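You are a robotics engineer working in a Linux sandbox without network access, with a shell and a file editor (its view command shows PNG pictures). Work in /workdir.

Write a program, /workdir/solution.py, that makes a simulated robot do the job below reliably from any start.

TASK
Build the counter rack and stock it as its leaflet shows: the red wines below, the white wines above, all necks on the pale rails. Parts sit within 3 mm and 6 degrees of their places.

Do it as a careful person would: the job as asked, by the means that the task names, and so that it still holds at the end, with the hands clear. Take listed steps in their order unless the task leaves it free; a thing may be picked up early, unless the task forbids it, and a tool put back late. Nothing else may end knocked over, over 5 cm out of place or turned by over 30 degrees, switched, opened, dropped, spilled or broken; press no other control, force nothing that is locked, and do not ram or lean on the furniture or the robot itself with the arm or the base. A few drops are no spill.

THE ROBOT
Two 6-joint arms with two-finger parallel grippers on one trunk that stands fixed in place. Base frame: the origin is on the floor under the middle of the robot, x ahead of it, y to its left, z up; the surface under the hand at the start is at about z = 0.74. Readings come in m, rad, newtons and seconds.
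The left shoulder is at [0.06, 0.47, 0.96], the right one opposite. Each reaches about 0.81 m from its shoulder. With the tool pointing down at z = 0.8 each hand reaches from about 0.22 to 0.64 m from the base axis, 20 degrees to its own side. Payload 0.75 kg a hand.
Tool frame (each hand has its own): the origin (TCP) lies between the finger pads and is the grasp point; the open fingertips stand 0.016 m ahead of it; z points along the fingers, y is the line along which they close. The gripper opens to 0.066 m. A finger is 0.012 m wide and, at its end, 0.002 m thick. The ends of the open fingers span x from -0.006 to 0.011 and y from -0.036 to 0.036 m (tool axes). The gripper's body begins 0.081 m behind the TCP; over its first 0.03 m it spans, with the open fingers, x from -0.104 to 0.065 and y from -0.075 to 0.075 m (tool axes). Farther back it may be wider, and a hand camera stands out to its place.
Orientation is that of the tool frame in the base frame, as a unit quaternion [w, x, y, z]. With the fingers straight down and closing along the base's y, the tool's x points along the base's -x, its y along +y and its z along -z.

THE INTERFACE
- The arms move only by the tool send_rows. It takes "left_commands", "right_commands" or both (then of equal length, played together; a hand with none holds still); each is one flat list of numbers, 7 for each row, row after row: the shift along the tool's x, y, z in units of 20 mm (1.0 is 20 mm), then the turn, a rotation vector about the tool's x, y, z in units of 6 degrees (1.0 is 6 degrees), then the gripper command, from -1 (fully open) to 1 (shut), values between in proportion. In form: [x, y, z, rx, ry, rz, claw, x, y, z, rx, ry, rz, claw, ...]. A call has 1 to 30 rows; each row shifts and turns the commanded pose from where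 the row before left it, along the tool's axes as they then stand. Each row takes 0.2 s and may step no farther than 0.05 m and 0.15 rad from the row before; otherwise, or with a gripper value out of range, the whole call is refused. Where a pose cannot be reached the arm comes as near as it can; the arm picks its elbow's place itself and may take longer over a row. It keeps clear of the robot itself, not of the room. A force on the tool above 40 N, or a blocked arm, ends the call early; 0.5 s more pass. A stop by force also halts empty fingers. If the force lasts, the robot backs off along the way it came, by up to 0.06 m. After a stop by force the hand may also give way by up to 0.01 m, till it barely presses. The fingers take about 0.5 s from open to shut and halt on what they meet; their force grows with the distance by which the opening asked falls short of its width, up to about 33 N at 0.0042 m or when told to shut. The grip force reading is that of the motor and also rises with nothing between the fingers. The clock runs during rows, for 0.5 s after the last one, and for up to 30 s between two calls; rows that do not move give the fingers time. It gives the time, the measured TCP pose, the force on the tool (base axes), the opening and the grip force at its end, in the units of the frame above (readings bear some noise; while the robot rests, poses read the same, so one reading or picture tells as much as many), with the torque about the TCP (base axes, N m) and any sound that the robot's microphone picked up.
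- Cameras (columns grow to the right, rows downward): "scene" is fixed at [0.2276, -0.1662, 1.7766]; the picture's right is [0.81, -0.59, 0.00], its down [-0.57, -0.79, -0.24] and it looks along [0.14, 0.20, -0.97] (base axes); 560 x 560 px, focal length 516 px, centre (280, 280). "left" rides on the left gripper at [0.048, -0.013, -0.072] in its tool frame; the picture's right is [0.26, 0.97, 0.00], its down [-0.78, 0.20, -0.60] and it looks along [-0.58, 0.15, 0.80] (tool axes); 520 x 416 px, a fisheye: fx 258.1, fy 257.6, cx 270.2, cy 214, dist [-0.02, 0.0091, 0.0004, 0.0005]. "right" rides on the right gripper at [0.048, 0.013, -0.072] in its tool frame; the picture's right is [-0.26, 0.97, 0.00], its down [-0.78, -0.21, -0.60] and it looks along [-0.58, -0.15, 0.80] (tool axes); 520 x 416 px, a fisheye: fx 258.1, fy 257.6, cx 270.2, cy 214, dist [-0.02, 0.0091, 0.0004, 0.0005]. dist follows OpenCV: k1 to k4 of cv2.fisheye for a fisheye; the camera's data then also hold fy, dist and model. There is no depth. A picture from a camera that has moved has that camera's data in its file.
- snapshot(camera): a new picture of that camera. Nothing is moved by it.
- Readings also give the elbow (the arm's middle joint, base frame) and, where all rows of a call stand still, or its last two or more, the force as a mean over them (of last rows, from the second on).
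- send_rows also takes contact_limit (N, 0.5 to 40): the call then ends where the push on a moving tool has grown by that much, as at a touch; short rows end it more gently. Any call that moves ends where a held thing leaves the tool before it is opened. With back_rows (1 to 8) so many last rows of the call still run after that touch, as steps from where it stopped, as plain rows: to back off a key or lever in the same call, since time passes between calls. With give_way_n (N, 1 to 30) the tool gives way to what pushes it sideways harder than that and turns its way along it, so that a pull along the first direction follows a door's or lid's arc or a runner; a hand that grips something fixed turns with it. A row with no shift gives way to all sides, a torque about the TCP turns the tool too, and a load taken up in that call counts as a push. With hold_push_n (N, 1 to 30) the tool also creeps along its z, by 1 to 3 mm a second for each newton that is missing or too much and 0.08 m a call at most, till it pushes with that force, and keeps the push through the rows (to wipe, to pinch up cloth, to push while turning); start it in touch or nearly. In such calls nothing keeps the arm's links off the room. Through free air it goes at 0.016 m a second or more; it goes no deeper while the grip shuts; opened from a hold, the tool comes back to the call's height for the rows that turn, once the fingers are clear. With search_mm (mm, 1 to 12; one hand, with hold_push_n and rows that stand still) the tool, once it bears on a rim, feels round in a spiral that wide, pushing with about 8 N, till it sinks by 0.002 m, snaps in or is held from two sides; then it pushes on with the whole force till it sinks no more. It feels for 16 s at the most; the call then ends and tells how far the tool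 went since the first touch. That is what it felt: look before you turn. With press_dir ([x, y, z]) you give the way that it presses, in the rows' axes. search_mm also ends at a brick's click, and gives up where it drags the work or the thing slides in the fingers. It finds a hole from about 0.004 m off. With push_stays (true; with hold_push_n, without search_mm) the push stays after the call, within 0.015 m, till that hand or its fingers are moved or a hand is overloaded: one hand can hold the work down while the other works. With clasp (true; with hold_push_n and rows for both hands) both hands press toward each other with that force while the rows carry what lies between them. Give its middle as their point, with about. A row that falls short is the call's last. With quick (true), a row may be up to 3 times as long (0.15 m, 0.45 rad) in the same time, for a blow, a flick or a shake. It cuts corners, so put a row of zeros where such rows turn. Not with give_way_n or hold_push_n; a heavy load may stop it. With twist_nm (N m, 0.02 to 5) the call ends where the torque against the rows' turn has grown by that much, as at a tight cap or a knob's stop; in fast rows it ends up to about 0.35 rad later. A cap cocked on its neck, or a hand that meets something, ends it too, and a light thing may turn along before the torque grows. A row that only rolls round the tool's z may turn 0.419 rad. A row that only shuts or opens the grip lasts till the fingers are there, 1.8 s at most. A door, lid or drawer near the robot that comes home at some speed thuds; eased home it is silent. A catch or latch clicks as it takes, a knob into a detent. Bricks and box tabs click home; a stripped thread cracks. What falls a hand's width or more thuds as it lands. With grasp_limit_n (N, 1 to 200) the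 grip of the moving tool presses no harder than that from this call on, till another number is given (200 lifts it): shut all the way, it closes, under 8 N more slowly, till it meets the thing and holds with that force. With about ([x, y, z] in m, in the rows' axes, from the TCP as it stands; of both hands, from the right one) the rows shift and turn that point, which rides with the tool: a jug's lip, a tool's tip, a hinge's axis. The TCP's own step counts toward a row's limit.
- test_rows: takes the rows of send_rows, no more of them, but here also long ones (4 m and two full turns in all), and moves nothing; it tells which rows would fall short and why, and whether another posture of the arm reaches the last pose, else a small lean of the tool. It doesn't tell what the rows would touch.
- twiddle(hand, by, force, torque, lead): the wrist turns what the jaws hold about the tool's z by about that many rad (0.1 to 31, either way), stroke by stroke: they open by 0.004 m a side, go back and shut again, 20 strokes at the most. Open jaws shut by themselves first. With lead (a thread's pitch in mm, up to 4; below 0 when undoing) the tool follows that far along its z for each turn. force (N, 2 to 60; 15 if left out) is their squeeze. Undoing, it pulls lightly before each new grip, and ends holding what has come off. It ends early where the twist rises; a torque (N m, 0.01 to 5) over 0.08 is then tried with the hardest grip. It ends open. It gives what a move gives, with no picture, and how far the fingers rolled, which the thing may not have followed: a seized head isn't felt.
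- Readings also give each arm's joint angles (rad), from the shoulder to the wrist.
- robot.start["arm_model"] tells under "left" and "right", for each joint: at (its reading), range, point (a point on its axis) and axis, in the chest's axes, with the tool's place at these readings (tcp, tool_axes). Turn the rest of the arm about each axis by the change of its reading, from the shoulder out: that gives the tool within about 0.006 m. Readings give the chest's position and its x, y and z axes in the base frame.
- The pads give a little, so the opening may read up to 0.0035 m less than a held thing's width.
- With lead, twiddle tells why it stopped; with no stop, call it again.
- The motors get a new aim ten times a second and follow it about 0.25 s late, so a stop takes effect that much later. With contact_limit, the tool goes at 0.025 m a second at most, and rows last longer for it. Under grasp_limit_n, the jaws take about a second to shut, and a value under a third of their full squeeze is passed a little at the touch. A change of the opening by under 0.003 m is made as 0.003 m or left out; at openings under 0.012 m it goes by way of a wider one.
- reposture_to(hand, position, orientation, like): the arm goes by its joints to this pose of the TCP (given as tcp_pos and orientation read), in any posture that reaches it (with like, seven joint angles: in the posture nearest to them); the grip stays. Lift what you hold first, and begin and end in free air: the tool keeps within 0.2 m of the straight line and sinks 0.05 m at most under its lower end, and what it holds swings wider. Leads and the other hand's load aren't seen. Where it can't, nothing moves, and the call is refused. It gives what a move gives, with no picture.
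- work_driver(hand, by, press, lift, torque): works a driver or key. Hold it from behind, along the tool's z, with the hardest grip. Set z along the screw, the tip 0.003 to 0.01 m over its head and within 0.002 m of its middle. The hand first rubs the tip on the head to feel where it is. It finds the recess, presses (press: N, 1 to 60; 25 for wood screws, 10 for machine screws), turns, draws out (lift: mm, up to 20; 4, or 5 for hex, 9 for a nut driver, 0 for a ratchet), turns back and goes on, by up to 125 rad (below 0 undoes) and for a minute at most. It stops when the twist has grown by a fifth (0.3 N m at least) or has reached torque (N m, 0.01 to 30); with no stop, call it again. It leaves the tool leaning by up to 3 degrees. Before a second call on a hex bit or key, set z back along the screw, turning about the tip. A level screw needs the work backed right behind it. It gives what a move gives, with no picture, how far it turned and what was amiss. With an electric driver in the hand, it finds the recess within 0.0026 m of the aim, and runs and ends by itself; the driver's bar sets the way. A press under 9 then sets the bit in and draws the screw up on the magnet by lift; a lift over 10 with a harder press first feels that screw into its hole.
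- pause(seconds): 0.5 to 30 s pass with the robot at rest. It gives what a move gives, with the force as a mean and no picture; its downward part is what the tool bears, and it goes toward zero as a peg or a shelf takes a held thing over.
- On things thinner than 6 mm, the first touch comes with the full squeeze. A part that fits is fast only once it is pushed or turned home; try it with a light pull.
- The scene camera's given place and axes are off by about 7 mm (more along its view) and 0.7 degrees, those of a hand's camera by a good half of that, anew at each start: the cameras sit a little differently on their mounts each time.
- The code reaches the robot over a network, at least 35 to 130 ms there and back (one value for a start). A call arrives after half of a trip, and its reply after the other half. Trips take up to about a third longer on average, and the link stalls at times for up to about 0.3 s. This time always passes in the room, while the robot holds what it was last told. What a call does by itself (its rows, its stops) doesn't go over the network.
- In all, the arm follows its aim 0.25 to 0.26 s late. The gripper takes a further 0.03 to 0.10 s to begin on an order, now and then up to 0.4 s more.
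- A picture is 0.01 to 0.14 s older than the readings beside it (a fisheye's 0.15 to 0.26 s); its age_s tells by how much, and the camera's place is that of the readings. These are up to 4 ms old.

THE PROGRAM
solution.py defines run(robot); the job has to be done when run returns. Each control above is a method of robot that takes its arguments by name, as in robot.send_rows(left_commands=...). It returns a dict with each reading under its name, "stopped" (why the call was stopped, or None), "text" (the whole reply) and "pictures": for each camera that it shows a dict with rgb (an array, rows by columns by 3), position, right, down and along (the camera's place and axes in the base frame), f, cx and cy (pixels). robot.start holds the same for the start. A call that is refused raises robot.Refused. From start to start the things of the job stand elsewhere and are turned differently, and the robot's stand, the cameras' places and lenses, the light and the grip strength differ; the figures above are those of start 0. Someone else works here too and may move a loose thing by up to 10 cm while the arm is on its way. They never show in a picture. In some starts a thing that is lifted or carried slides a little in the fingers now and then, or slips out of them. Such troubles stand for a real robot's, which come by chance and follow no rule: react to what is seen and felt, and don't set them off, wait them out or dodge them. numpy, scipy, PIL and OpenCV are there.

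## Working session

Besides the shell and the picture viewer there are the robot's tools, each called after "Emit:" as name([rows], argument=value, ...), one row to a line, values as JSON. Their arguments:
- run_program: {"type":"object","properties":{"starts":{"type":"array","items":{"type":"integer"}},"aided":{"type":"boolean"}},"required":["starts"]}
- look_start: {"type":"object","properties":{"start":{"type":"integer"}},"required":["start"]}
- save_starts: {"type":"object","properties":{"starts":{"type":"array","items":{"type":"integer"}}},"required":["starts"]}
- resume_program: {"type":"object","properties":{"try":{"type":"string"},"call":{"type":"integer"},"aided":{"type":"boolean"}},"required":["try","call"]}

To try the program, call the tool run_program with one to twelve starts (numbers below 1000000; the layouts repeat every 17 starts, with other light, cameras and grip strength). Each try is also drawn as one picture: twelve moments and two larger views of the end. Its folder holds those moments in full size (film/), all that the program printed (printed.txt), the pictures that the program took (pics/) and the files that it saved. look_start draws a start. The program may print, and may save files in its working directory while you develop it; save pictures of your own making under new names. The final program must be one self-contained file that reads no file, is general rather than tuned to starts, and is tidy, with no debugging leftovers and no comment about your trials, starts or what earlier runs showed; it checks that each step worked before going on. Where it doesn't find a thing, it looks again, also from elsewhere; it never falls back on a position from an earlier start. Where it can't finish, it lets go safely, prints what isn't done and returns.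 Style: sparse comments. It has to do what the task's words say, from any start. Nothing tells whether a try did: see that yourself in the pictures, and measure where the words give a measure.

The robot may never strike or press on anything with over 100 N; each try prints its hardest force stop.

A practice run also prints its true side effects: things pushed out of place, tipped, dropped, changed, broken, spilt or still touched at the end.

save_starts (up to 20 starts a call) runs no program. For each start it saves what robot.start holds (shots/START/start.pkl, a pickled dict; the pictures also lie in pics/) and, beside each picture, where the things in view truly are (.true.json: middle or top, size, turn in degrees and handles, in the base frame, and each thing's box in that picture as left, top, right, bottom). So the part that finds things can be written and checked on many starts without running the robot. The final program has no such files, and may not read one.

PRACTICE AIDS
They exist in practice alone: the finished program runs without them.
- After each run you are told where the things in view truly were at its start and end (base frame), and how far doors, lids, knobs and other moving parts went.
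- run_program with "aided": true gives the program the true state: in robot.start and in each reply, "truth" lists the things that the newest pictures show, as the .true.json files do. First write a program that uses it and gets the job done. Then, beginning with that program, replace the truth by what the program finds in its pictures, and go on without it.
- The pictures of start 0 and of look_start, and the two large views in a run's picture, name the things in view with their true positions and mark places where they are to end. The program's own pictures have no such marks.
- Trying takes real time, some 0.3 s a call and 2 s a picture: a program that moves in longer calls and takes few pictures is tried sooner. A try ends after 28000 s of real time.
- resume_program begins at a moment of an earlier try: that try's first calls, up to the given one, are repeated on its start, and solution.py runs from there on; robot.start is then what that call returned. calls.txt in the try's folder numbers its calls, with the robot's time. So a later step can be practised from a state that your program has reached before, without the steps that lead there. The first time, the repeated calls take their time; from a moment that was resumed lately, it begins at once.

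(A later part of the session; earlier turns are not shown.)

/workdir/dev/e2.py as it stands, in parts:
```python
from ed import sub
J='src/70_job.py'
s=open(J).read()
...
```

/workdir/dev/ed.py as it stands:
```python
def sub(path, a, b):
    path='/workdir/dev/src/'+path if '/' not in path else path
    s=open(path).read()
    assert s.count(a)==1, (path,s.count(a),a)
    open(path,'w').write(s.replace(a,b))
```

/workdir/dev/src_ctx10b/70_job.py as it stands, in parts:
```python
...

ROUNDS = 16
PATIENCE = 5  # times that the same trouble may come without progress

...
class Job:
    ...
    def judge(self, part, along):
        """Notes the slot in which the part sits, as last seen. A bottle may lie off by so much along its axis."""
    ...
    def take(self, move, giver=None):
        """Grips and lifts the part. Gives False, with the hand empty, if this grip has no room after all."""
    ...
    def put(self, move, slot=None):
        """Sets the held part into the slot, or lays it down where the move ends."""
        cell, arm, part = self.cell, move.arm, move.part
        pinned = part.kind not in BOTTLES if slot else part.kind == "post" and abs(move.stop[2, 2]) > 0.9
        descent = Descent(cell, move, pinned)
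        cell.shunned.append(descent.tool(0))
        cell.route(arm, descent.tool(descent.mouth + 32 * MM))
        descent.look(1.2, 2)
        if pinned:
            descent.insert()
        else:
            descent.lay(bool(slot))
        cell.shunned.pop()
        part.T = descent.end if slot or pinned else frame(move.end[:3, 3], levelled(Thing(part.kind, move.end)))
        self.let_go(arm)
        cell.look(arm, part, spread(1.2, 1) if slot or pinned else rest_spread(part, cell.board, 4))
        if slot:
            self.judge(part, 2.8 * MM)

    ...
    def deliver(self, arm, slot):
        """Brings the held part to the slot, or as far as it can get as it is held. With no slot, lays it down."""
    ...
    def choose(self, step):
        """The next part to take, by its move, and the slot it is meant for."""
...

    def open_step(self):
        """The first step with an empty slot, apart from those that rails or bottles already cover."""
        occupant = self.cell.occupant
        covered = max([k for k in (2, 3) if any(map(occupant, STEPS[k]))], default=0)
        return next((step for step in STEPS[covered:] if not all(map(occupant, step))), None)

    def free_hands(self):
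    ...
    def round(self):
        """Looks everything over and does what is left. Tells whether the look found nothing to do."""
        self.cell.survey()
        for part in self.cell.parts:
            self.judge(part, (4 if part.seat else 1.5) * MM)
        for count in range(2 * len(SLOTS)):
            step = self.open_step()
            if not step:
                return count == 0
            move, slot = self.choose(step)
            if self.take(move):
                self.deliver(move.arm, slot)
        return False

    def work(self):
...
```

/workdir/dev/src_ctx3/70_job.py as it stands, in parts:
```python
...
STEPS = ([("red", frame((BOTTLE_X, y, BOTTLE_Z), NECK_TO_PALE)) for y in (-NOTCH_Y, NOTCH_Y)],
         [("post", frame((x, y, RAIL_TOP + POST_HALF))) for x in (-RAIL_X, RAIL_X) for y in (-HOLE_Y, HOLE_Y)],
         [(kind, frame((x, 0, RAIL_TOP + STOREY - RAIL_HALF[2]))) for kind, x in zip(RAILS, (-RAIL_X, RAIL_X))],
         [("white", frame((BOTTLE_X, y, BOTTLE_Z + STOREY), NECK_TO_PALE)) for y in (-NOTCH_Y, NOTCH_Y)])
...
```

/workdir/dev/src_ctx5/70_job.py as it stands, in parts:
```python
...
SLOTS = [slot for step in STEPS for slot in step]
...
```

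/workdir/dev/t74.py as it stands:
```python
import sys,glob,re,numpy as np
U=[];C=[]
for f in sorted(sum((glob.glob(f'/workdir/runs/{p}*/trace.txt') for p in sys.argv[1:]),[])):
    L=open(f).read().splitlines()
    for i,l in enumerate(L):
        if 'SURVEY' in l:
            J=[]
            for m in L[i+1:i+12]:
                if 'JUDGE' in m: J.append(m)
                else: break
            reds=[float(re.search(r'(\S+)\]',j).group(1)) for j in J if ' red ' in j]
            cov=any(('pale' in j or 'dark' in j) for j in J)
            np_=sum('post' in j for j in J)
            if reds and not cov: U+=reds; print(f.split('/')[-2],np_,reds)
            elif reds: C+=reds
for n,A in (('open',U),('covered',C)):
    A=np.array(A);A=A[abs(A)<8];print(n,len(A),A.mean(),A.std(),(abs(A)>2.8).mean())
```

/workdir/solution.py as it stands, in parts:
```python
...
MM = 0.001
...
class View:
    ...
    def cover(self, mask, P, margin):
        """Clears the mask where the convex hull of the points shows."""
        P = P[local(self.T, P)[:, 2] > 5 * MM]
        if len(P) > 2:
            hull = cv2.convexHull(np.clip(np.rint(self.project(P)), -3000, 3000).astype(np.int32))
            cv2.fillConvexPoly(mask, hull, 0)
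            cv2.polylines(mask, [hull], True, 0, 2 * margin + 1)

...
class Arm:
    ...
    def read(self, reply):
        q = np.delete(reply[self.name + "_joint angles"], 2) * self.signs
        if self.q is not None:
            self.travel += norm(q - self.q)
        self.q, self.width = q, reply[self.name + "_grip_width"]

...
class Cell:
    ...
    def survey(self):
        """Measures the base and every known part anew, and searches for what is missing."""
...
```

```bash
cd /workdir; sed -e "s/' red '/' white '/" dev/t74.py > /tmp/t.py; python /tmp/t.py 03 2>/dev/null | tail -1; python /tmp/t.py 02 2>/dev/null| tail -1; sed -n 240,260p dev/src/20_shapes.py; grep -n "JUDGE\|TAKE\|TROUBLE\|SURVEY\|PUT" runs/032_start211/trace.txt | cut -c1-140 | head -70
```

```text
covered 54 0.835185185185185 0.6469751290106128 0.018518518518518517
covered 36 0.7166666666666667 0.5351531452667441 0.0
NECK_TO_PALE = rz(np.pi) @ LYING


class Slot:
    """A place in the rack, in the frame of its base."""

    def __init__(self, kind, p, R=np.eye(3)):
        self.kind, self.pose = kind, frame(p, R)


# The leaflet's steps.
STEPS = ([Slot("red", (BOTTLE_X, y, BOTTLE_Z), NECK_TO_PALE) for y in (-NOTCH_Y, NOTCH_Y)],
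         [Slot("post", (x, y, RAIL_TOP + POST_HALF)) for x in (-RAIL_X, RAIL_X) for y in (-HOLE_Y, HOLE_Y)],
         [Slot(kind, (x, 0, RAIL_TOP + STOREY - RAIL_HALF[2])) for kind, x in zip(RAILS, (-RAIL_X, RAIL_X))],
         [Slot("white", (BOTTLE_X, y, BOTTLE_Z + STOREY), NECK_TO_PALE) for y in (-NOTCH_Y, NOTCH_Y)])
SLOTS = [slot for step in STEPS for slot in step]


# ---------------------------------------------------------------- the hand

TIP_Z, PAD_X = 15.75 * MM, 3.5 * MM
23:  47.6 SURVEY 10 re[359 110 776] wh[359 -381 776] wh[359 -469 776] re[359 198 776] pa[574 -339 764] da[573 -28 763] po[483 -12 786] po[26
24:  47.6 TAKE post right cost 0.4 [0.259 -0.154 0.786] -> [0.392 0.024 0.785] grip [2 0 14] tool z [-0.21 0.01 -0.98] x [0.98 -0.07 -0.21] 
36:  97.3 PUT aside cost 0.1 [0.392 0.024 0.786] tool z [0.10 0.19 -0.98]
89: 123.9 TAKE red left cost 7.4 [0.357 0.196 0.776] -> [0.361 -0.101 0.796] grip [-7 -3 -20] tool z [0.21 -0.39 -0.89] x [-0.98 -0.10 -0.19
104: 146.0 PUT slot cost 3.4 [0.361 -0.101 0.796] tool z [0.23 -0.46 -0.86]
150: 169.8 JUDGE red [0.4 0.7 0.1] 0.8 deg seated
151: 169.8 TAKE red right cost 8.5 [0.357 0.110 0.776] -> [0.361 -0.173 0.796] grip [-5 1 -20] tool z [0.41 0.25 -0.88] x [-0.91 0.13 -0.39]
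166: 200.6 PUT slot cost 4.0 [0.361 -0.173 0.796] tool z [0.40 0.19 -0.89]
204: 220.0 JUDGE red [-1.6 0.3 -0.1] 1.3 deg seated
205: 220.0 TAKE post right cost 0.7 [0.263 -0.056 0.786] -> [0.306 -0.227 0.813] grip [4 0 13] tool z [0.00 0.00 -1.00] x [0.81 -0.59 0.00] 
219: 239.6 PUT slot cost 0.2 [0.306 -0.229 0.813] tool z [0.00 -0.01 -1.00]
311: 278.0 JUDGE post [0.1 -0.1 -0.9] 0.1 deg seated
312: 278.0 TAKE post right cost 0.5 [0.484 -0.014 0.786] -> [0.420 -0.050 0.813] grip [1 0 14] tool z [0.30 0.09 -0.95] x [-0.91 -0.26 -0.31
324: 291.7 PUT slot cost 0.1 [0.420 -0.050 0.813] tool z [0.03 0.32 -0.95]
451: 339.4 JUDGE post [0.2 0.4 -0.3] 0.1 deg seated
452: 339.4 TAKE post left cost 0.2 [0.393 0.022 0.786] -> [0.305 -0.050 0.813] grip [2 0 14] tool z [0.14 -0.16 -0.98] x [-0.64 0.74 -0.21] 
467: 362.1 PUT slot cost 0.1 [0.305 -0.050 0.813] tool z [0.05 -0.20 -0.98]
501: 377.0 JUDGE post [-0.1 0.2 -0.4] 0.2 deg seated
502: 377.0 TAKE post right cost 0.2 [0.493 -0.269 0.786] -> [0.420 -0.228 0.813] grip [3 0 13] tool z [0.10 0.03 -0.99] x [-0.96 -0.27 -0.10
517: 400.3 PUT slot cost 0.2 [0.420 -0.228 0.813] tool z [0.05 0.10 -0.99]
559: 419.0 JUDGE post [-0.5 0.9 -0.6] 0.4 deg seated
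560: 419.0 TAKE pale right cost 0.4 [0.575 -0.343 0.763] -> [0.305 -0.139 0.849] grip [0 -4 11] tool z [-0.14 0.00 -0.99] x [-0.40 0.91 0.06
575: 436.9 PUT slot cost 0.0 [0.305 -0.139 0.849] tool z [0.00 0.00 -1.00]
680: 479.5 JUDGE pale [1.5 -5.6 -8.8] 2.5 deg NOT SEATED
681: 479.5 TAKE pale right cost 0.1 [0.306 -0.144 0.840] -> [0.304 -0.139 0.849] grip [0 -4 11] tool z [0.04 0.04 -1.00] x [-0.00 -1.00 -0.0
697: 494.7 PUT slot cost 0.0 [0.307 -0.140 0.849] tool z [0.01 0.01 -1.00]
747: 515.0 JUDGE pale [0.0 -5.5 -12.7] 8.3 deg NOT SEATED
748: 515.0 TAKE pale right cost 0.1 [0.307 -0.145 0.836] -> [0.307 -0.140 0.849] grip [0 -5 10] tool z [0.02 -0.01 -1.00] x [0.00 -1.00 0.01
762: 527.7 PUT slot cost 0.0 [0.308 -0.140 0.849] tool z [0.00 -0.16 -0.99]
805: 544.7 TROUBLE the rack is not as it was
809: 547.8 PUT aside cost 0.3 [0.524 -0.364 0.764] tool z [-0.02 -0.15 -0.99]
864: 614.8 SURVEY 10 re[371 -178 796] wh[355 -385 776] wh[357 -474 776] re[360 -106 796] pa[521 -364 764] da[565 -28 762] po[304 -228 813] p
865: 614.8 JUDGE red [-0.3 -0.5 -7.4] 0.1 deg NOT SEATED
866: 614.8 JUDGE red [-0.4 0.2 3.6] 0.2 deg seated
867: 614.8 JUDGE post [-2.9 3.3 0.0] 0.0 deg NOT SEATED
868: 614.8 JUDGE post [-0.0 0.3 0.1] 0.0 deg seated
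869: 614.8 TAKE red right cost 2.3 [0.371 -0.178 0.796] -> [0.363 -0.178 0.796] grip [-3 1 -22] tool z [-0.21 0.20 -0.96] x [-0.98 -0.04 0.2
884: 660.9 PUT slot cost 0.9 [0.363 -0.178 0.796] tool z [-0.20 0.21 -0.96]
937: 682.2 JUDGE red [-0.9 -0.1 -0.3] 0.8 deg seated
938: 682.2 TAKE post right cost 0.4 [0.304 -0.228 0.813] -> [0.422 -0.232 0.813] grip [4 0 13] tool z [-0.00 -0.00 -1.00] x [-0.85 -0.52 0.0
941: 685.0 TROUBLE the post part is not where it should be
968: 730.7 SURVEY 10 re[363 -178 796] wh[355 -386 776] wh[356 -474 777] re[361 -107 796] pa[521 -364 764] da[565 -29 762] po[309 -54 813] po
969: 730.7 JUDGE red [-0.8 -0.4 -0.3] 0.4 deg seated
970: 730.7 JUDGE red [-0.7 0.6 3.0] 0.2 deg seated
971: 730.7 JUDGE post [0.3 -0.4 0.2] 0.0 deg seated
972: 730.7 TAKE post right cost 4.9 [0.479 -0.266 0.759] -> [0.307 -0.231 0.813] grip [-10 0 13] tool z [-0.38 0.15 -0.91] x [-0.85 0.34 0.4
988: 777.9 PUT slot cost 0.8 [0.307 -0.231 0.813] tool z [-0.66 0.62 -0.42]
1026: 800.5 JUDGE post [-0.3 0.5 -0.9] 0.6 deg seated
1027: 800.5 TROUBLE a post part is out of reach
1050: 848.0 SURVEY 10 re[363 -176 797] wh[353 -384 776] wh[355 -471 776] re[361 -105 797] pa[520 -363 764] da[566 -28 762] po[309 -51 813] p
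1051: 848.0 JUDGE red [-1.3 -0.3 0.3] 0.4 deg seated
1052: 848.0 JUDGE red [-1.0 0.6 3.3] 0.3 deg seated
1053: 848.0 JUDGE post [0.2 -0.6 0.3] 0.2 deg seated
1054: 848.0 JUDGE post [0.1 -0.1 0.5] 0.0 deg seated
1055: 848.0 TROUBLE a post part is out of reach
1075: 884.9 SURVEY 10 re[364 -176 796] wh[354 -383 776] wh[355 -471 776] re[362 -104 796] pa[520 -363 764] da[566 -27 762] po[310 -50 813] p
1076: 884.9 JUDGE red [-0.4 -0.2 -0.2] 0.3 deg seated
1077: 884.9 JUDGE red [-0.7 0.6 3.0] 0.0 deg seated
1078: 884.9 JUDGE post [0.5 0.2 0.0] 0.0 deg seated
1079: 884.9 JUDGE post [0.5 0.2 0.0] 0.1 deg seated
1080: 884.9 TROUBLE a post part is out of reach
1100: 921.7 SURVEY 10 re[364 -175 796] wh[354 -383 776] wh[355 -471 776] re[361 -104 796] pa[520 -363 764] da[566 -27 762] po[310 -50 813] p
1101: 921.7 JUDGE red [-0.8 -0.4 -0.2] 0.1 deg seated
1102: 921.7 JUDGE red [-0.7 0.5 3.1] 0.3 deg seated
1103: 921.7 JUDGE post [0.2 -0.2 0.3] 0.2 deg seated
1104: 921.7 JUDGE post [0.3 0.1 0.2] 0.1 deg seated
1105: 921.7 TROUBLE a post part is out of reach
1125: 959.8 SURVEY 10 re[364 -176 796] wh[355 -383 776] wh[355 -471 776] re[362 -104 796] pa[520 -363 764] da[566 -27 762] po[310 -51 813] p
1126: 959.8 JUDGE red [0.0 -0.4 -0.9] 0.1 deg seated
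1127: 959.8 JUDGE red [-0.7 0.3 2.8] 0.3 deg seated
```

```bash
cd /workdir/dev; cat > /tmp/e.py <<'E'
from ed import sub
sub('70_job.py','''    def open_step(self):
        """The first step with an empty slot, apart from those that rails or bottles already cover."""
        occupant = self.cell.occupant
        covered = max([k for k in (2, 3) if any(map(occupant, STEPS[k]))], default=0)
        return next((step for step in STEPS[covered:] if not all(map(occupant, step))), None)
''','''    def covered(self):
        """How many steps lie under rails or bottles by now."""
        return max([k for k in (2, 3) if any(map(self.cell.occupant, STEPS[k]))], default=0)

    def open_step(self):
        """The first step with an empty slot that is not covered."""
        return next((step for step in STEPS[self.covered():] if not all(map(self.cell.occupant, step))), None)
''')
sub('70_job.py','''        """Looks everything over and does what is left. Tells whether the look found nothing to do."""
        self.cell.survey()
        for part in self.cell.parts:
            self.judge(part, (4 if part.seat else 1.5) * MM)
        for count in range(2 * len(SLOTS)):
            step = self.open_step()
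            if not step:
                return count == 0
            move, slot = self.choose(step)
            if self.take(move):
                self.deliver(move.arm, slot)
        return False
''','''        """Looks everything over and works on till the next look is due. Tells whether there was nothing to do."""
        self.cell.survey()
        slid = 4 * MM if self.covered() else SLID
        for part in self.cell.parts:
            self.judge(part, slid if part.seat else 1.5 * MM)
        first = self.open_step()
        for _ in range(2 * len(SLOTS)):
            step = self.open_step()
            # The rails shut the reds in, so a look is due before them.
            if not step or step is STEPS[2] and step is not first:
                break
            move, slot = self.choose(step)
            if self.take(move):
                self.deliver(move.arm, slot)
        return not first
''')
sub('70_job.py','''            self.judge(part, 2.8 * MM)''','''            self.judge(part, SLID)''')
sub('70_job.py','''ROUNDS = 16
''','''ROUNDS = 18
SLID = 2.8 * MM  # a bottle that is seen farther off along its axis is laid anew
''')
E
PYTHONPATH=. python /tmp/e.py; ./build.sh dev; cd ..; python -c "import ast;ast.parse(open('solution.py').read())"; wc -l solution.py
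```

```text
2266 solution.py
```

Emit:
run_program(starts=[305,306,211,210], aided=true)

```text
start 305: the program ran to its end; ended at 809 s after 656 calls; force stops 0; side effects: none; picture: runs/039_start305/film.png
truly, at the start (base frame, m): brass rack post middle [0.308, 0.052, 0.785], turned -14.0 degrees; brass rack post middle [0.404, 0.091, 0.785], turned -154.0 degrees; brass rack post middle [0.406, 0.371, 0.749], turned -180.0 degrees; brass rack post middle [0.544, -0.201, 0.785], turned 4.0 degrees; pale neck rail middle [0.54, -0.064, 0.764], turned -88.0 degrees; dark body rail middle [0.596, 0.131, 0.764], turned 82.0 degrees; sealed red quarter bottle middle [0.415, 0.195, 0.775], turned 90.0 degrees; sealed red quarter bottle middle [0.415, 0.283, 0.775], turned 90.0 degrees; sealed white quarter bottle middle [0.415, -0.295, 0.775], turned 90.0 degrees; sealed white quarter bottle middle [0.415, -0.383, 0.775], turned 90.0 degrees; bottle rack base middle [0.419, -0.05, 0.77], turned -90.0 degrees; counter rack work board middle [0.459, -0.05, 0.751], turned -90.0 degrees
truly, at the end (base frame, m): brass rack post middle [0.477, -0.139, 0.812], turned 10.0 degrees; brass rack post middle [0.362, 0.039, 0.812], turned -169.0 degrees; brass rack post middle [0.477, 0.039, 0.812], turned -78.0 degrees; brass rack post middle [0.362, -0.139, 0.812], turned -26.0 degrees; pale neck rail middle [0.362, -0.05, 0.849], turned -90.0 degrees; dark body rail middle [0.477, -0.05, 0.849], turned 90.0 degrees; sealed red quarter bottle middle [0.418, -0.086, 0.796], turned 90.0 degrees; sealed red quarter bottle middle [0.419, -0.014, 0.796], turned 90.0 degrees; sealed white quarter bottle middle [0.417, -0.086, 0.869], turned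 90.0 degrees; sealed white quarter bottle middle [0.417, -0.014, 0.869], turned 90.0 degrees; chocolate carton middle [0.384, 0.695, 0.75], turned -90.0 degrees; sealed tea tin middle [0.504, 0.695, 0.751], turned -90.0 degrees
the dark part does not go in
the rack is built and stocked
sim 809 s, real 809 s, looks 280, troubles 1

start 306: the program ran to its end; ended at 523 s after 379 calls; force stops 0; side effects: none; picture: runs/039_start306/film.png
truly, at the start (base frame, m): brass rack post middle [0.272, 0.117, 0.785], turned -86.0 degrees; brass rack post middle [0.485, -0.369, 0.785], turned 18.0 degrees; brass rack post middle [0.582, 0.113, 0.775], turned 65.0 degrees; brass rack post middle [0.529, -0.013, 0.785], turned 148.0 degrees; pale neck rail middle [0.565, -0.146, 0.764], turned -108.0 degrees; dark body rail middle [0.534, 0.125, 0.764], turned -90.0 degrees; sealed red quarter bottle middle [0.365, 0.245, 0.775], turned 90.0 degrees; sealed red quarter bottle middle [0.365, 0.333, 0.775], turned 90.0 degrees; sealed white quarter bottle middle [0.365, -0.245, 0.775], turned 90.0 degrees; sealed white quarter bottle middle [0.365, -0.333, 0.775], turned 90.0 degrees; bottle rack base middle [0.369, 0.0, 0.77], turned -90.0 degrees; counter rack work board middle [0.409, 0.0, 0.751], turned -90.0 degrees; counter rack leaflet middle [0.745, -0.079, 0.873], turned -92.0 degrees
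truly, at the end (base frame, m): brass rack post middle [0.427, 0.089, 0.812], turned -127.0 degrees; brass rack post middle [0.427, -0.089, 0.812], turned 110.0 degrees; brass rack post middle [0.312, -0.089, 0.812], turned 17.0 degrees; brass rack post middle [0.312, 0.089, 0.812], turned 165.0 degrees; pale neck rail middle [0.312, 0.001, 0.849], turned -90.0 degrees; dark body rail middle [0.426, 0.001, 0.849], turned -90.0 degrees; sealed red quarter bottle middle [0.368, 0.036, 0.796], turned 90.0 degrees; sealed red quarter bottle middle [0.368, -0.036, 0.796], turned 90.0 degrees; sealed white quarter bottle middle [0.368, -0.035, 0.869], turned 90.0 degrees; sealed white quarter bottle middle [0.366, 0.037, 0.869], turned 90.0 degrees; chocolate carton middle [0.334, 0.745, 0.75], turned -90.0 degrees; sealed tea tin middle [0.454, 0.745, 0.751], turned -90.0 degrees
the rack is built and stocked
sim 522 s, real 506 s, looks 152, troubles 0

start 211: the program ran to its end; ended at 650 s after 466 calls; force stops 0; side effects: none; picture: runs/039_start211/film.png
truly, at the start (base frame, m): brass rack post middle [0.27, -0.07, 0.785], turned -159.0 degrees; brass rack post middle [0.5, -0.279, 0.785], turned -174.0 degrees; brass rack post middle [0.266, -0.169, 0.785], turned 2.0 degrees; brass rack post middle [0.49, -0.026, 0.785], turned 12.0 degrees; pale neck rail middle [0.582, -0.354, 0.763], turned -65.0 degrees; dark body rail middle [0.581, -0.042, 0.762], turned 100.0 degrees; sealed red quarter bottle middle [0.365, 0.095, 0.775], turned 90.0 degrees; sealed red quarter bottle middle [0.365, 0.183, 0.775], turned 90.0 degrees; sealed white quarter bottle middle [0.365, -0.395, 0.775], turned 90.0 degrees; sealed white quarter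 bottle middle [0.365, -0.483, 0.775], turned 90.0 degrees; bottle rack base middle [0.369, -0.15, 0.77], turned -90.0 degrees; counter rack work board middle [0.409, -0.15, 0.751], turned -90.0 degrees
truly, at the end (base frame, m): brass rack post middle [0.312, -0.239, 0.812], turned 89.0 degrees; brass rack post middle [0.427, -0.239, 0.812], turned -118.0 degrees; brass rack post middle [0.312, -0.061, 0.812], turned -142.0 degrees; brass rack post middle [0.427, -0.061, 0.812], turned 72.0 degrees; pale neck rail middle [0.312, -0.15, 0.849], turned 90.0 degrees; dark body rail middle [0.426, -0.15, 0.849], turned 90.0 degrees; sealed red quarter bottle middle [0.368, -0.186, 0.796], turned 90.0 degrees; sealed red quarter bottle middle [0.368, -0.114, 0.796], turned 90.0 degrees; sealed white quarter bottle middle [0.367, -0.186, 0.869], turned 90.0 degrees; sealed white quarter bottle middle [0.367, -0.114, 0.869], turned 90.0 degrees; chocolate carton middle [0.334, 0.595, 0.75], turned -90.0 degrees; sealed tea tin middle [0.454, 0.595, 0.751], turned -90.0 degrees
the rack is built and stocked
sim 650 s, real 623 s, looks 193, troubles 0

start 210: the program ran to its end; ended at 689 s after 490 calls; force stops 0; side effects: none; picture: runs/039_start210/film.png
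truly, at the start (base frame, m): brass rack post middle [0.537, 0.329, 0.785], turned -44.0 degrees; brass rack post middle [0.286, -0.002, 0.775], turned -156.0 degrees; brass rack post middle [0.37, -0.14, 0.785], turned 24.0 degrees; brass rack post middle [0.637, -0.166, 0.775], turned 108.0 degrees; pale neck rail middle [0.584, -0.125, 0.764], turned -90.0 degrees; dark body rail middle [0.64, 0.028, 0.76], turned 95.0 degrees; sealed red quarter bottle middle [0.415, 0.245, 0.775], turned 90.0 degrees; sealed red quarter bottle middle [0.415, 0.333, 0.775], turned 90.0 degrees; sealed white quarter bottle middle [0.415, -0.245, 0.775], turned 90.0 degrees; sealed white quarter bottle middle [0.415, -0.333, 0.775], turned 90.0 degrees; bottle rack base middle [0.419, 0.0, 0.77], turned -90.0 degrees; counter rack work board middle [0.459, 0.0, 0.751], turned -90.0 degrees
truly, at the end (base frame, m): brass rack post middle [0.361, 0.089, 0.812], turned -87.0 degrees; brass rack post middle [0.476, 0.089, 0.812], turned -54.0 degrees; brass rack post middle [0.477, -0.089, 0.812], turned 170.0 degrees; pale neck rail middle [0.362, 0.0, 0.849], turned -90.0 degrees; dark body rail middle [0.654, 0.031, 0.751], turned 99.0 degrees; sealed red quarter bottle middle [0.417, 0.036, 0.796], turned 90.0 degrees; sealed red quarter bottle middle [0.417, -0.036, 0.796], turned 90.0 degrees; sealed white quarter bottle middle [0.415, -0.245, 0.776], turned 90.0 degrees; sealed white quarter bottle middle [0.415, -0.333, 0.776], turned 90.0 degrees; chocolate carton middle [0.384, 0.745, 0.75], turned -90.0 degrees
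the dark part is not where it should be
a dark part is out of reach
a dark part is out of reach
a dark part is out of reach
a dark part is out of reach
a dark part is out of reach
not done, still to be set: dark, white, white
sim 689 s, real 621 s, looks 211, troubles 6
```

```bash
cd /workdir; grep -n "JUDGE\|TAKE\|TROUBLE\|SURVEY\|PUT" runs/039_start210/trace.txt | cut -c1-200 | sed -n 20,52p; grep -n "JUDGE\|TAKE\|TROUBLE\|SURVEY\|PUT" runs/039_start305/trace.txt | cut -c1-200 | sed -n 18,60p
```

```text
604: 427.3 SURVEY 10 re[406 29 796] wh[404 -252 776] re[405 -43 796] wh[404 -340 776] pa[572 -132 764] da[628 21 760] po[350 82 813] po[464 82 813] po[349 -96 813] po[465 -96 813]
605: 427.3 JUDGE red [-0.5 -0.4 -0.5] 0.2 deg seated
606: 427.3 JUDGE red [-0.5 -0.4 -0.1] 0.2 deg seated
607: 427.3 JUDGE post [0.4 -0.0 0.0] 0.1 deg seated
608: 427.3 JUDGE post [0.0 0.3 0.1] 0.2 deg seated
609: 427.3 JUDGE post [-0.1 0.2 0.0] 0.0 deg seated
610: 427.3 JUDGE post [0.3 0.5 0.1] 0.2 deg seated
611: 427.3 TAKE pale right cost 1.6 [0.572 -0.132 0.764] -> [0.349 -0.007 0.849] grip [0 1 12] tool z [0.12 0.31 -0.94] x [0.04 -0.95 -0.31] 
623: 443.1 PUT slot cost 0.1 [0.349 -0.007 0.849] tool z [0.04 0.31 -0.95]
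688: 470.6 JUDGE pale [-0.1 -0.1 -0.1] 0.2 deg seated
689: 470.6 TAKE dark left cost 11.8 [0.628 0.022 0.760] -> [0.465 -0.006 0.849] grip [0 98 7] tool z [0.20 -0.56 -0.81] x [-0.04 -0.83 0.56] 
699: 487.9 TROUBLE the dark part is not where it should be
722: 534.7 SURVEY 10 re[407 29 796] wh[404 -252 776] re[406 -42 796] wh[404 -340 776] pa[350 -6 849] po[349 82 813] po[464 83 813] po[349 -96 813] po[465 -95 813] da[642 24 752]
723: 534.7 JUDGE red [-0.5 -0.1 -1.0] 0.1 deg seated
724: 534.7 JUDGE red [-0.7 -0.4 -0.8] 0.1 deg seated
725: 534.7 JUDGE pale [0.2 0.5 0.3] 0.2 deg seated
726: 534.7 JUDGE post [-0.6 0.3 0.0] 0.0 deg seated
727: 534.7 JUDGE post [-0.4 0.4 0.2] 0.1 deg seated
728: 534.7 JUDGE post [-0.5 0.2 0.0] 0.0 deg seated
729: 534.7 JUDGE post [0.3 0.4 0.2] 0.0 deg seated
730: 534.7 TROUBLE a dark part is out of reach
750: 577.2 SURVEY 10 re[406 29 797] wh[403 -252 776] re[405 -42 796] wh[404 -340 776] pa[349 -7 849] po[349 82 812] po[464 82 813] po[349 -96 813] po[465 -96 813] da[642 23 751]
751: 577.2 JUDGE red [-1.1 -0.1 -0.6] 0.2 deg seated
752: 577.2 JUDGE red [-0.8 -0.6 -0.2] 0.4 deg seated
753: 577.2 JUDGE pale [-0.0 0.6 0.4] 0.2 deg seated
754: 577.2 JUDGE post [-0.4 0.5 -0.0] 0.0 deg seated
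755: 577.2 JUDGE post [-0.1 0.3 0.4] 0.2 deg seated
756: 577.2 JUDGE post [-0.6 0.4 0.0] 0.0 deg seated
757: 577.2 JUDGE post [0.1 0.5 0.5] 0.1 deg seated
758: 577.2 TROUBLE a dark part is out of reach
778: 614.6 SURVEY 10 re[406 29 796] wh[404 -252 776] re[406 -43 796] wh[403 -340 776] pa[350 -7 849] po[349 82 812] po[464 82 813] po[349 -96 812] po[465 -96 813] da[643 24 751]
779: 614.6 JUDGE red [-0.3 -0.2 -0.9] 0.1 deg seated
780: 614.6 JUDGE red [-0.1 -0.3 -0.6] 0.2 deg seated
325: 298.8 PUT slot cost 0.1 [0.362 -0.124 0.813] tool z [0.06 0.09 -0.99]
398: 328.3 JUDGE post [-0.3 0.6 -0.8] 0.4 deg seated
399: 328.3 TAKE post left cost 0.1 [0.405 0.107 0.786] -> [0.361 0.054 0.813] grip [3 0 13] tool z [0.08 -0.07 -0.99] x [-0.76 0.64 -0.10] 
414: 350.1 PUT slot cost 0.1 [0.363 0.054 0.813] tool z [0.07 -0.09 -0.99]
471: 372.3 JUDGE post [-0.2 -0.4 0.3] 0.3 deg seated
491: 414.8 SURVEY 10 re[419 -71 796] wh[416 -280 776] wh[417 -368 776] re[421 1 796] pa[541 -49 764] da[597 146 764] po[478 -124 813] po[363 54 813] po[362 -124 813] po[477 54 813]
492: 414.8 JUDGE red [-0.7 -0.2 -1.0] 0.2 deg seated
493: 414.8 JUDGE red [-0.6 -0.1 -2.3] 0.2 deg seated
494: 414.8 JUDGE post [0.2 -0.1 0.1] 0.3 deg seated
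495: 414.8 JUDGE post [0.5 -0.3 0.0] 0.1 deg seated
496: 414.8 JUDGE post [-0.5 0.4 0.0] 0.1 deg seated
497: 414.8 JUDGE post [-0.0 -0.2 0.1] 0.3 deg seated
498: 414.8 TAKE pale right cost 3.9 [0.541 -0.049 0.764] -> [0.363 -0.035 0.849] grip [0 -76 11] tool z [-0.02 0.59 -0.81] x [0.03 -0.81 -0.59] 
511: 431.4 PUT slot cost 0.5 [0.362 -0.035 0.849] tool z [0.01 0.59 -0.81]
565: 455.5 JUDGE pale [0.1 0.7 -0.7] 0.4 deg seated
566: 455.5 TAKE dark left cost 3.8 [0.597 0.147 0.764] -> [0.477 -0.034 0.849] grip [0 -80 9] tool z [0.07 -0.32 -0.94] x [-0.17 -0.94 0.31] 
581: 478.5 PUT slot cost 0.6 [0.477 -0.034 0.849] tool z [-0.01 -0.31 -0.95]
920: 590.1 TROUBLE the dark part does not go in
924: 593.3 PUT aside cost 0.6 [0.533 0.229 0.764] tool z [-0.12 -0.36 -0.92]
979: 654.7 SURVEY 10 re[420 -71 796] wh[417 -280 776] wh[417 -368 776] re[421 1 796] pa[363 -35 849] da[533 229 764] po[478 -124 813] po[362 54 813] po[362 -124 813] po[478 54 813]
980: 654.7 JUDGE red [-0.8 -0.1 -1.4] 0.1 deg seated
981: 654.7 JUDGE red [-0.8 -0.1 -2.8] 0.3 deg seated
982: 654.7 JUDGE pale [0.2 0.2 0.2] 0.5 deg seated
983: 654.7 JUDGE post [-0.0 -0.2 0.3] 0.1 deg seated
984: 654.7 JUDGE post [-0.8 -0.4 0.0] 0.1 deg seated
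985: 654.7 JUDGE post [-0.4 0.0 0.0] 0.0 deg seated
986: 654.7 JUDGE post [0.1 0.0 0.4] 0.2 deg seated
987: 654.7 TAKE dark left cost 2.8 [0.533 0.229 0.764] -> [0.478 -0.035 0.849] grip [0 -73 12] tool z [-0.10 -0.29 -0.95] x [0.30 0.90 -0.31] 
1001: 673.8 PUT slot cost 0.7 [0.477 -0.035 0.849] tool z [0.01 -0.30 -0.95]
1051: 697.4 JUDGE dark [-0.2 -0.2 -0.5] 0.3 deg seated
1052: 697.4 TAKE white right cost 2.2 [0.418 -0.370 0.776] -> [0.419 0.001 0.869] grip [-5 1 -21] tool z [0.21 0.20 -0.96] x [-0.98 0.05 -0.20] 
1067: 717.6 PUT slot cost 0.7 [0.418 0.001 0.869] tool z [0.21 0.19 -0.96]
1101: 736.2 JUDGE white [-0.6 -0.2 0.2] 1.3 deg seated
1102: 736.2 TAKE white right cost 1.6 [0.409 -0.280 0.776] -> [0.419 -0.071 0.869] grip [-4 1 -22] tool z [0.00 0.14 -0.99] x [-1.00 0.00 0.00] 
1117: 751.1 PUT slot cost 1.1 [0.419 -0.071 0.869] tool z [-0.00 0.15 -0.99]
1151: 767.0 JUDGE white [-0.1 0.1 0.6] 1.0 deg seated
1171: 808.7 SURVEY 10 re[421 -70 796] wh[418 -71 869] wh[418 1 869] re[422 -1 796] pa[363 -35 849] da[478 -35 849] po[478 -124 813] po[362 53 812] po[362 -124 812] po[478 54 812]
1172: 808.7 JUDGE red [-0.0 -0.9 -2.3] 0.3 deg seated
1173: 808.7 JUDGE white [-0.8 -0.6 0.8] 0.1 deg seated
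1174: 808.7 JUDGE white [-0.6 -0.4 0.4] 0.2 deg seated
1175: 808.7 JUDGE red [0.1 1.8 -3.7] 0.8 deg seated
1176: 808.7 JUDGE pale [0.4 0.5 -0.1] 0.3 deg seated
1177: 808.7 JUDGE dark [0.1 0.5 0.3] 0.1 deg seated
```

View /workdir/runs/039_start210/film.png

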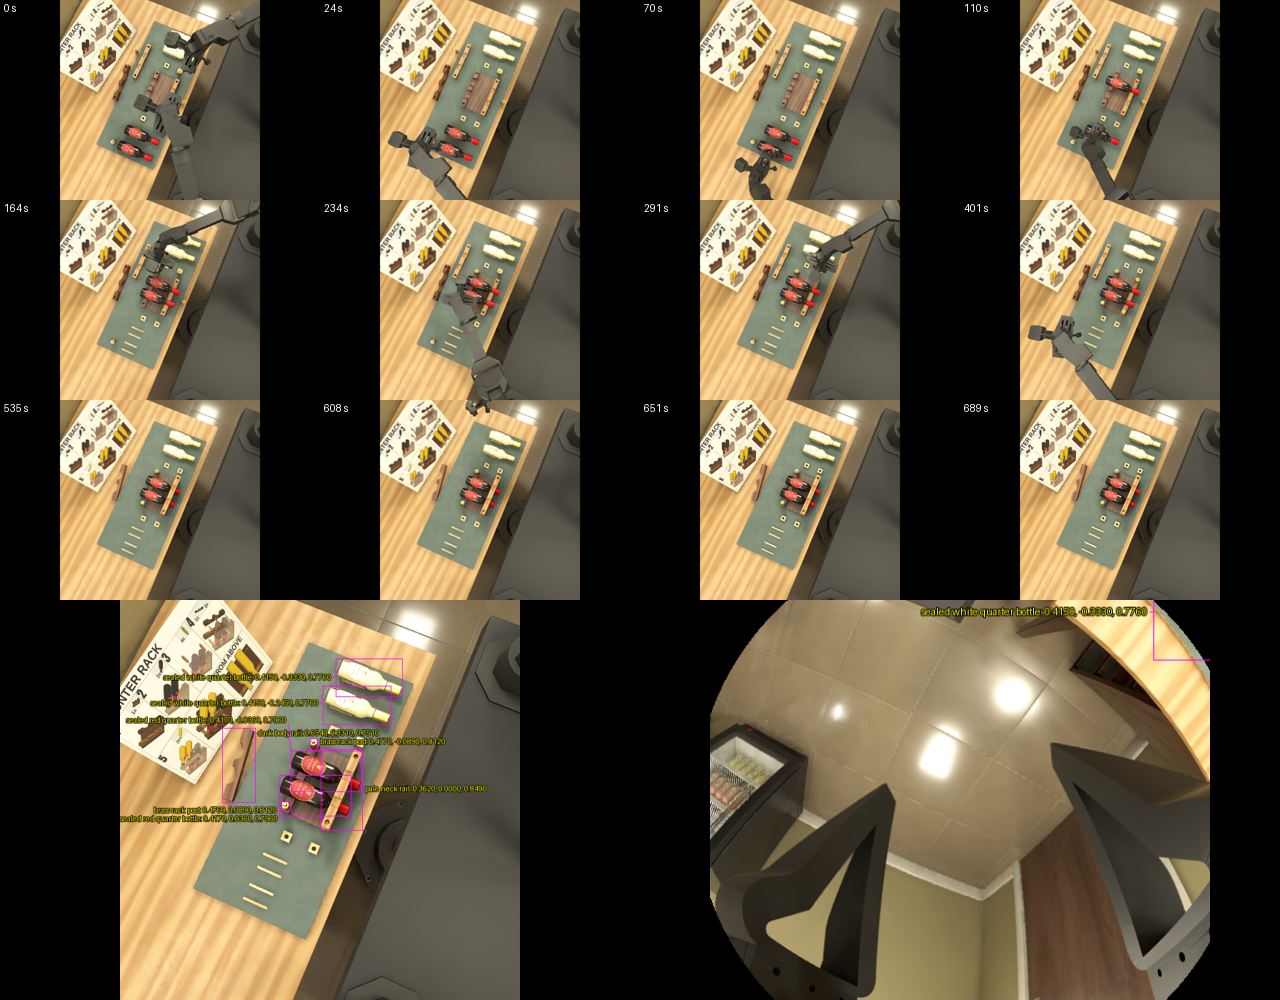

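```bash
cd /workdir; sed -n 688,704p runs/039_start210/trace.txt | cut -c1-220; for r in runs/*_start210; do echo $r; cat $r/printed.txt | tail -3; grep "TAKE dark" $r/trace.txt | cut -c1-170; done; cat dev/src/60_plan.py
```

```text
 470.6 JUDGE pale [-0.1 -0.1 -0.1] 0.2 deg seated
 470.6 TAKE dark left cost 11.8 [0.628 0.022 0.760] -> [0.465 -0.006 0.849] grip [0 98 7] tool z [0.20 -0.56 -0.81] x [-0.04 -0.83 0.56] 
 477.1    follow 26 miss [-0.6 0.4 0.9] [1 -2 -1 -2 4 0] F [7 -6 3] w 36.3
 483.1    follow 25 miss [0.3 -1.9 1.9] [-2 1 -8 1 3 -6] F [-6 2 4] w 35.0
 483.1 look 168 c387 l 0.2s d[0.1 -0.0 0.8][0.3 -0.1 0.4] board 0.65 base 0.60/212 focus 0.79/234 moved[0.8 1.1 -0.5] err[-0.3 1.5 -0.3] tilt 18
 484.4    follow 1 miss [-0.9 -1.0 3.1] [-1 -5 1 -4 5 3] F [23 -12 -5] w 35.0
 484.4 look 169 c389 l 0.2s d[0.0 -0.0 -0.3][0.1 0.0 0.1] board 0.64 base 0.58/218 focus 0.78/244 moved[-0.1 -0.0 -0.2] err[-0.3 1.6 -0.6] tilt 18
 486.5    follow 5 miss [-1.4 0.4 -1.4] [-0 -6 19 -9 -13 9] F [-18 8 4] w 35.0
 486.5   settled [-1.8 0.3 0.6]
 487.9    follow 3 miss [0.1 1.8 0.1] [1 -6 10 4 -6 0] F [-18 8 4] w 35.0
 487.9 look 170 c392 l 0.5s d[-0.9 -1.6 -0.4][-0.0 -0.3 -0.5] board 0.73 base 0.82/33 focus 0.37/152 moved[1.5 -0.4 0.2] err[-7.7 -1.0 2.6] tilt 50
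 487.9 TROUBLE the dark part is not where it should be
 487.9 FREE HANDS
 490.2 grip 50.0 -> 49.9
 492.4    follow 7 miss [0.3 0.4 0.8] [-0 -1 -2 6 2 -5] F [21 -10 -6] w 49.9
 498.4    follow 25 miss [-0.3 -0.1 -0.5] [-1 3 -1 2 4 -2] F [6 6 2] w 49.9
 504.1    follow 23 miss [-1.3 0.5 0.8] [-0 -3 3 -3 2 -0] F [-9 12 -3] w 66.0
runs/032_start210
a post part is out of reach
not done, still to be set: post, post, pale, dark, white, white
sim 982 s, real 1443 s, looks 203, troubles 9
runs/033_start210
open [('post', [362, -89, 812], 0), ('base', [419, 0, 770], 0)] [2.9, 1.8, 0.8] 0.0319 0.0 
wait [('post', [362, -89, 812], 0), ('base', [419, 0, 770], 0)] [2.9, 1.8, 0.8] 0.0319 0.0 
lift [('post', [362, -89, 812], 0), ('base', [419, 0, 770], 0)] [-0.1, -0.4, -7.4] 0.0319 0.0 
runs/039_start210
a dark part is out of reach
not done, still to be set: dark, white, white
sim 689 s, real 621 s, looks 211, troubles 6
 470.6 TAKE dark left cost 11.8 [0.628 0.022 0.760] -> [0.465 -0.006 0.849] grip [0 98 7] tool z [0.20 -0.56 -0.81] x [-0.04 -0.83 0.56] 


# ---------------------------------------------------------------- choosing how to take and set down

HOVER = 55 * MM
BOTTLE_BALANCE = -18 * MM
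EASY, HARD, CRAMPED = 5, 14, 20  # costs of a move


class Grips:
    """Ways to hold a part: the tool's frames in the part's frame, with their widths and costs."""

    def __init__(self, rows):
        self.frames, self.widths, self.costs = (np.array(column) for column in zip(*rows))


def pinch(point, closing, approach, depth):
    """The tool's frame with the point between the pads, by the depth ahead of the TCP."""
    x = np.cross(closing, approach)
    return frame(point - depth * approach - PAD_X * x, np.c_[x, closing, approach])


def post_grips():
    for tilt, z in itertools.product(range(-90, 91, 6), (5, 17)):
        blind = np.exp(-((tilt - 31) / 14) ** 2)
        yield (pinch(z * MM * EZ, EY, ry(tilt * DEG) @ -EZ, (12 if abs(tilt) > 40 else 8) * MM), 2 * POST_R,
               min(((tilt + 9) / 28) ** 2, 3) + blind + (z > 5))
    # A post that lies against something is taken by a pin, or with the very tips.
    for tilt, (z, depth, width) in itertools.product((-102, -90, -78, 78, 90, 102),
                                                     ((0, 15, 13), (15, 15, 13), (29, 13, 8))):
        yield pinch(z * MM * EZ, EY, ry(tilt * DEG) @ -EZ, depth * MM), width * MM, 8


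def bottle_grips():
    for tilt, roll in itertools.product(range(-48, 49, 6), range(-36, 37, 4)):
        R = rz(roll * DEG) @ ry(tilt * DEG)
        yield (pinch(BOTTLE_BALANCE * EZ, R @ -EY, R @ EX, (4 if abs(roll) < 22 else 7.5) * MM), 2 * BOTTLE_R,
               (tilt / 35) ** 2 + (roll / 20) ** 2)
    # So is a bottle that lies against another one.
    for tilt, roll in itertools.product((-12, 0, 12, 24), (-44, -40, -36, 36, 40, 44)):
        R = rz(roll * DEG) @ ry(tilt * DEG)
        yield pinch(BOTTLE_BALANCE * EZ, R @ -EY, R @ EX, 11 * MM), 45 * MM, 8


def rail_grips():
    for face, y, tilt, side in itertools.product(range(4), (0, -74, 74, -90, 90), range(-54, 55, 9), (1, -1)):
        R = ry(face * np.pi / 2) @ rx(tilt * DEG)
        yield (pinch(y * MM * EY + 2 * MM * ry(face * np.pi / 2) @ EZ, R @ EX * side, R @ -EZ, 9 * MM),
               2 * RAIL_HALF[2 * (face % 2)], (tilt / 35) ** 2 + (y / 60) ** 2)


GRIPS = {"post": Grips(post_grips())}
GRIPS.update(dict.fromkeys(BOTTLES, Grips(bottle_grips())))
GRIPS.update(dict.fromkeys(RAILS, Grips(rail_grips())))
HULL = hand_points(0.04)[cv2.convexHull(hand_points(0.04)[:, [0, 2]].astype(np.float32), returnPoints=False)[:, 0]]


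def opening_for(width):
    return min(width + 13 * MM, FULL_WIDTH - 2 * MM)


def way_out(T):
    """The direction nearest to straight up in which open fingers leave a part."""
    return unit(EZ - T[2, 1] * T[:3, 1])


def alike(kind, purpose):
    """Turns of a part that serve as well to take, seat, lay down or hand over, with their costs."""
    if kind == "post":
        return [(rz(a * DEG) @ rx(end), 0) for a in range(0, 360, 8) for end in (0, np.pi)]
    if kind in BOTTLES:
        return [(rz(a * DEG), 7 * (abs(a) > 5) + abs(a) / 4)
                for a in ((0,) if purpose == "take" else range(-28, 29, 4))]
    if purpose in ("take", "lay"):
        return [(ry(a * DEG), (a / 12) ** 2) for a in range(-28, 29, 7)]
    return [(np.eye(3), 0)] + [(rz(np.pi), 0)] * (purpose == "seat")


def closeness(T, width, part, things):
    """The cost of an open hand in this pose coming close to things; infinite if it would touch them."""
    P = apply(T, hand_points(opening_for(width)))
    body = np.arange(len(P)) >= 2 * len(FINGER_POINTS)
    around, below = clearance(P + np.array([0, 0.4, 0.8])[:, None, None] * HOVER * way_out(T), things)
    room = np.array([(around[:, ~body].min() - 2.5 * MM) / 0.004, (below[:, ~body].min() + 1 * MM) / 0.0035,
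                     (min(around[:, body].min(), below[:, body].min(), part.distance(P[body]).min()) - 6 * MM) / 0.008])
    return 3 * np.exp(-room).sum() + CRAMPED * (room[0] < 0) if (room > (-0.6, 0, 0)).all() else np.inf


class Stance:
    """A part in one place, and what it costs each arm to have its hand on it there."""

    def __init__(self, cell, part, T, purpose, grips=None, things=None):
        self.part, self.T = part, T
        self.grips = grips or GRIPS[part.kind]
        self.things = things or cell.things(part)
        turns, costs = zip(*alike(part.kind, purpose))
        self.variants = T @ frames([np.zeros(3)], turns)
        if purpose == "lay":
            skin = part.shape.skin
            self.variants[:, 2, 3] += (skin @ T[2, :3]).min() - (skin @ self.variants[:, 2, :3].T).min(0)
        self.tools = self.variants[:, None] @ self.grips.frames
        heights = self.tools[..., 2, :3] @ HULL.T + self.tools[..., 2, 3:]
        fair = (self.tools[..., 2, 2] < -0.35) & (heights.min(-1) > TABLE_Z)
        extra = np.array(costs)[:, None] + sum(4 * np.exp(-(((self.tools - failed) * (2, 2, 2, 15)) ** 2).sum((2, 3)))
                                               for failed in cell.shunned)
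        self.checked = np.zeros(fair.shape, bool)
        self.costs = {}
        for arm in cell.arms:
            self.costs[arm] = np.full(fair.shape, np.inf)
            if fair.any():
                self.costs[arm][fair] = arm.strain(self.tools[fair], part.kind in BOTTLES)
            self.costs[arm] += extra

    def check(self, k, n):
        cost = closeness(self.tools[k, n], self.grips.widths[n], Thing(self.part.kind, self.T), self.things)
        self.checked[k, n] = True
        for costs in self.costs.values():
            costs[k, n] += cost


def best_grip(arm, stances):
    """The cheapest grip that serves the arm in all the stances: its cost, its number and the variant in each."""
    for _ in range(900):
        total = stances[0].grips.costs + sum(stance.costs[arm].min(0) for stance in stances)
        n = total.argmin()
        variants = [stance.costs[arm][:, n].argmin() for stance in stances]
        unchecked = [(stance, k) for stance, k in zip(stances, variants) if not stance.checked[k, n]]
        if total[n] == np.inf or not unchecked:
            return total[n], n, variants
        unchecked[0][0].check(unchecked[0][1], n)
    return np.inf, n, variants


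class Move:
    """The best way for one of the arms to hold a part through all the stances."""

    def __init__(self, arms, *stances):
        (self.cost, n, variants), self.arm = min(((best_grip(arm, stances), arm) for arm in arms),
                                                 key=lambda option: option[0][0])
        first, last = stances[0], stances[-1]
        self.part, self.grip, self.width = first.part, first.grips.frames[n], first.grips.widths[n]
        self.approach = inv(first.T) @ first.tools[variants[0], n]
        self.stop, self.end = last.T, last.variants[variants[-1]]


def free_places(cell, part, things, aloft, count):
    """Poses clear of the things: on the board or in its holders, or else aloft between the arms."""
    rng = np.random.default_rng(cell.surveys)
    R = LYING if part.kind not in RAILS else np.eye(3) if abs(part.axis[2]) > 0.7 else levelled(part)
    poses = [cell.board.T @ frame(at + PIN_END * EZ) for at in BLOCKS if part.kind == "post"]
    poses = [T for T in poses if clearance(apply(T, part.shape.skin), things)[0].min() > 20 * MM]
    for x, y, z, yaw, roll in rng.uniform(-1, 1, (3000, 5)):
        T = frame(cell.board.p + BOARD_HALF * (x, y, 0) - (part.shape.skin @ R[2]).min() * EZ, rz(np.pi * yaw) @ R)
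        if aloft:
            T = frame((0.36 + 0.08 * x, 0.12 * y, 0.92 + 0.04 * z), rz(np.pi * yaw) @ ry(np.pi * roll / 2))
        P = apply(T, part.shape.skin[::3])
        around, below = clearance(P + 2 * MM * EZ, things)
        on_board = (np.abs(local(cell.board.T, P)[:, :2]) < BOARD_HALF[:2] - 5 * MM).all()
        useful = aloft or on_board and norm(T[:3, 3] - part.p) > 40 * MM
        if useful and around.min() > 22 * MM and below.min() > 1.5 * MM:
            poses.append(T)
            if len(poses) >= count:
                break
    return posesgrep: runs/033_start210/trace.txt: No such file or directory
```

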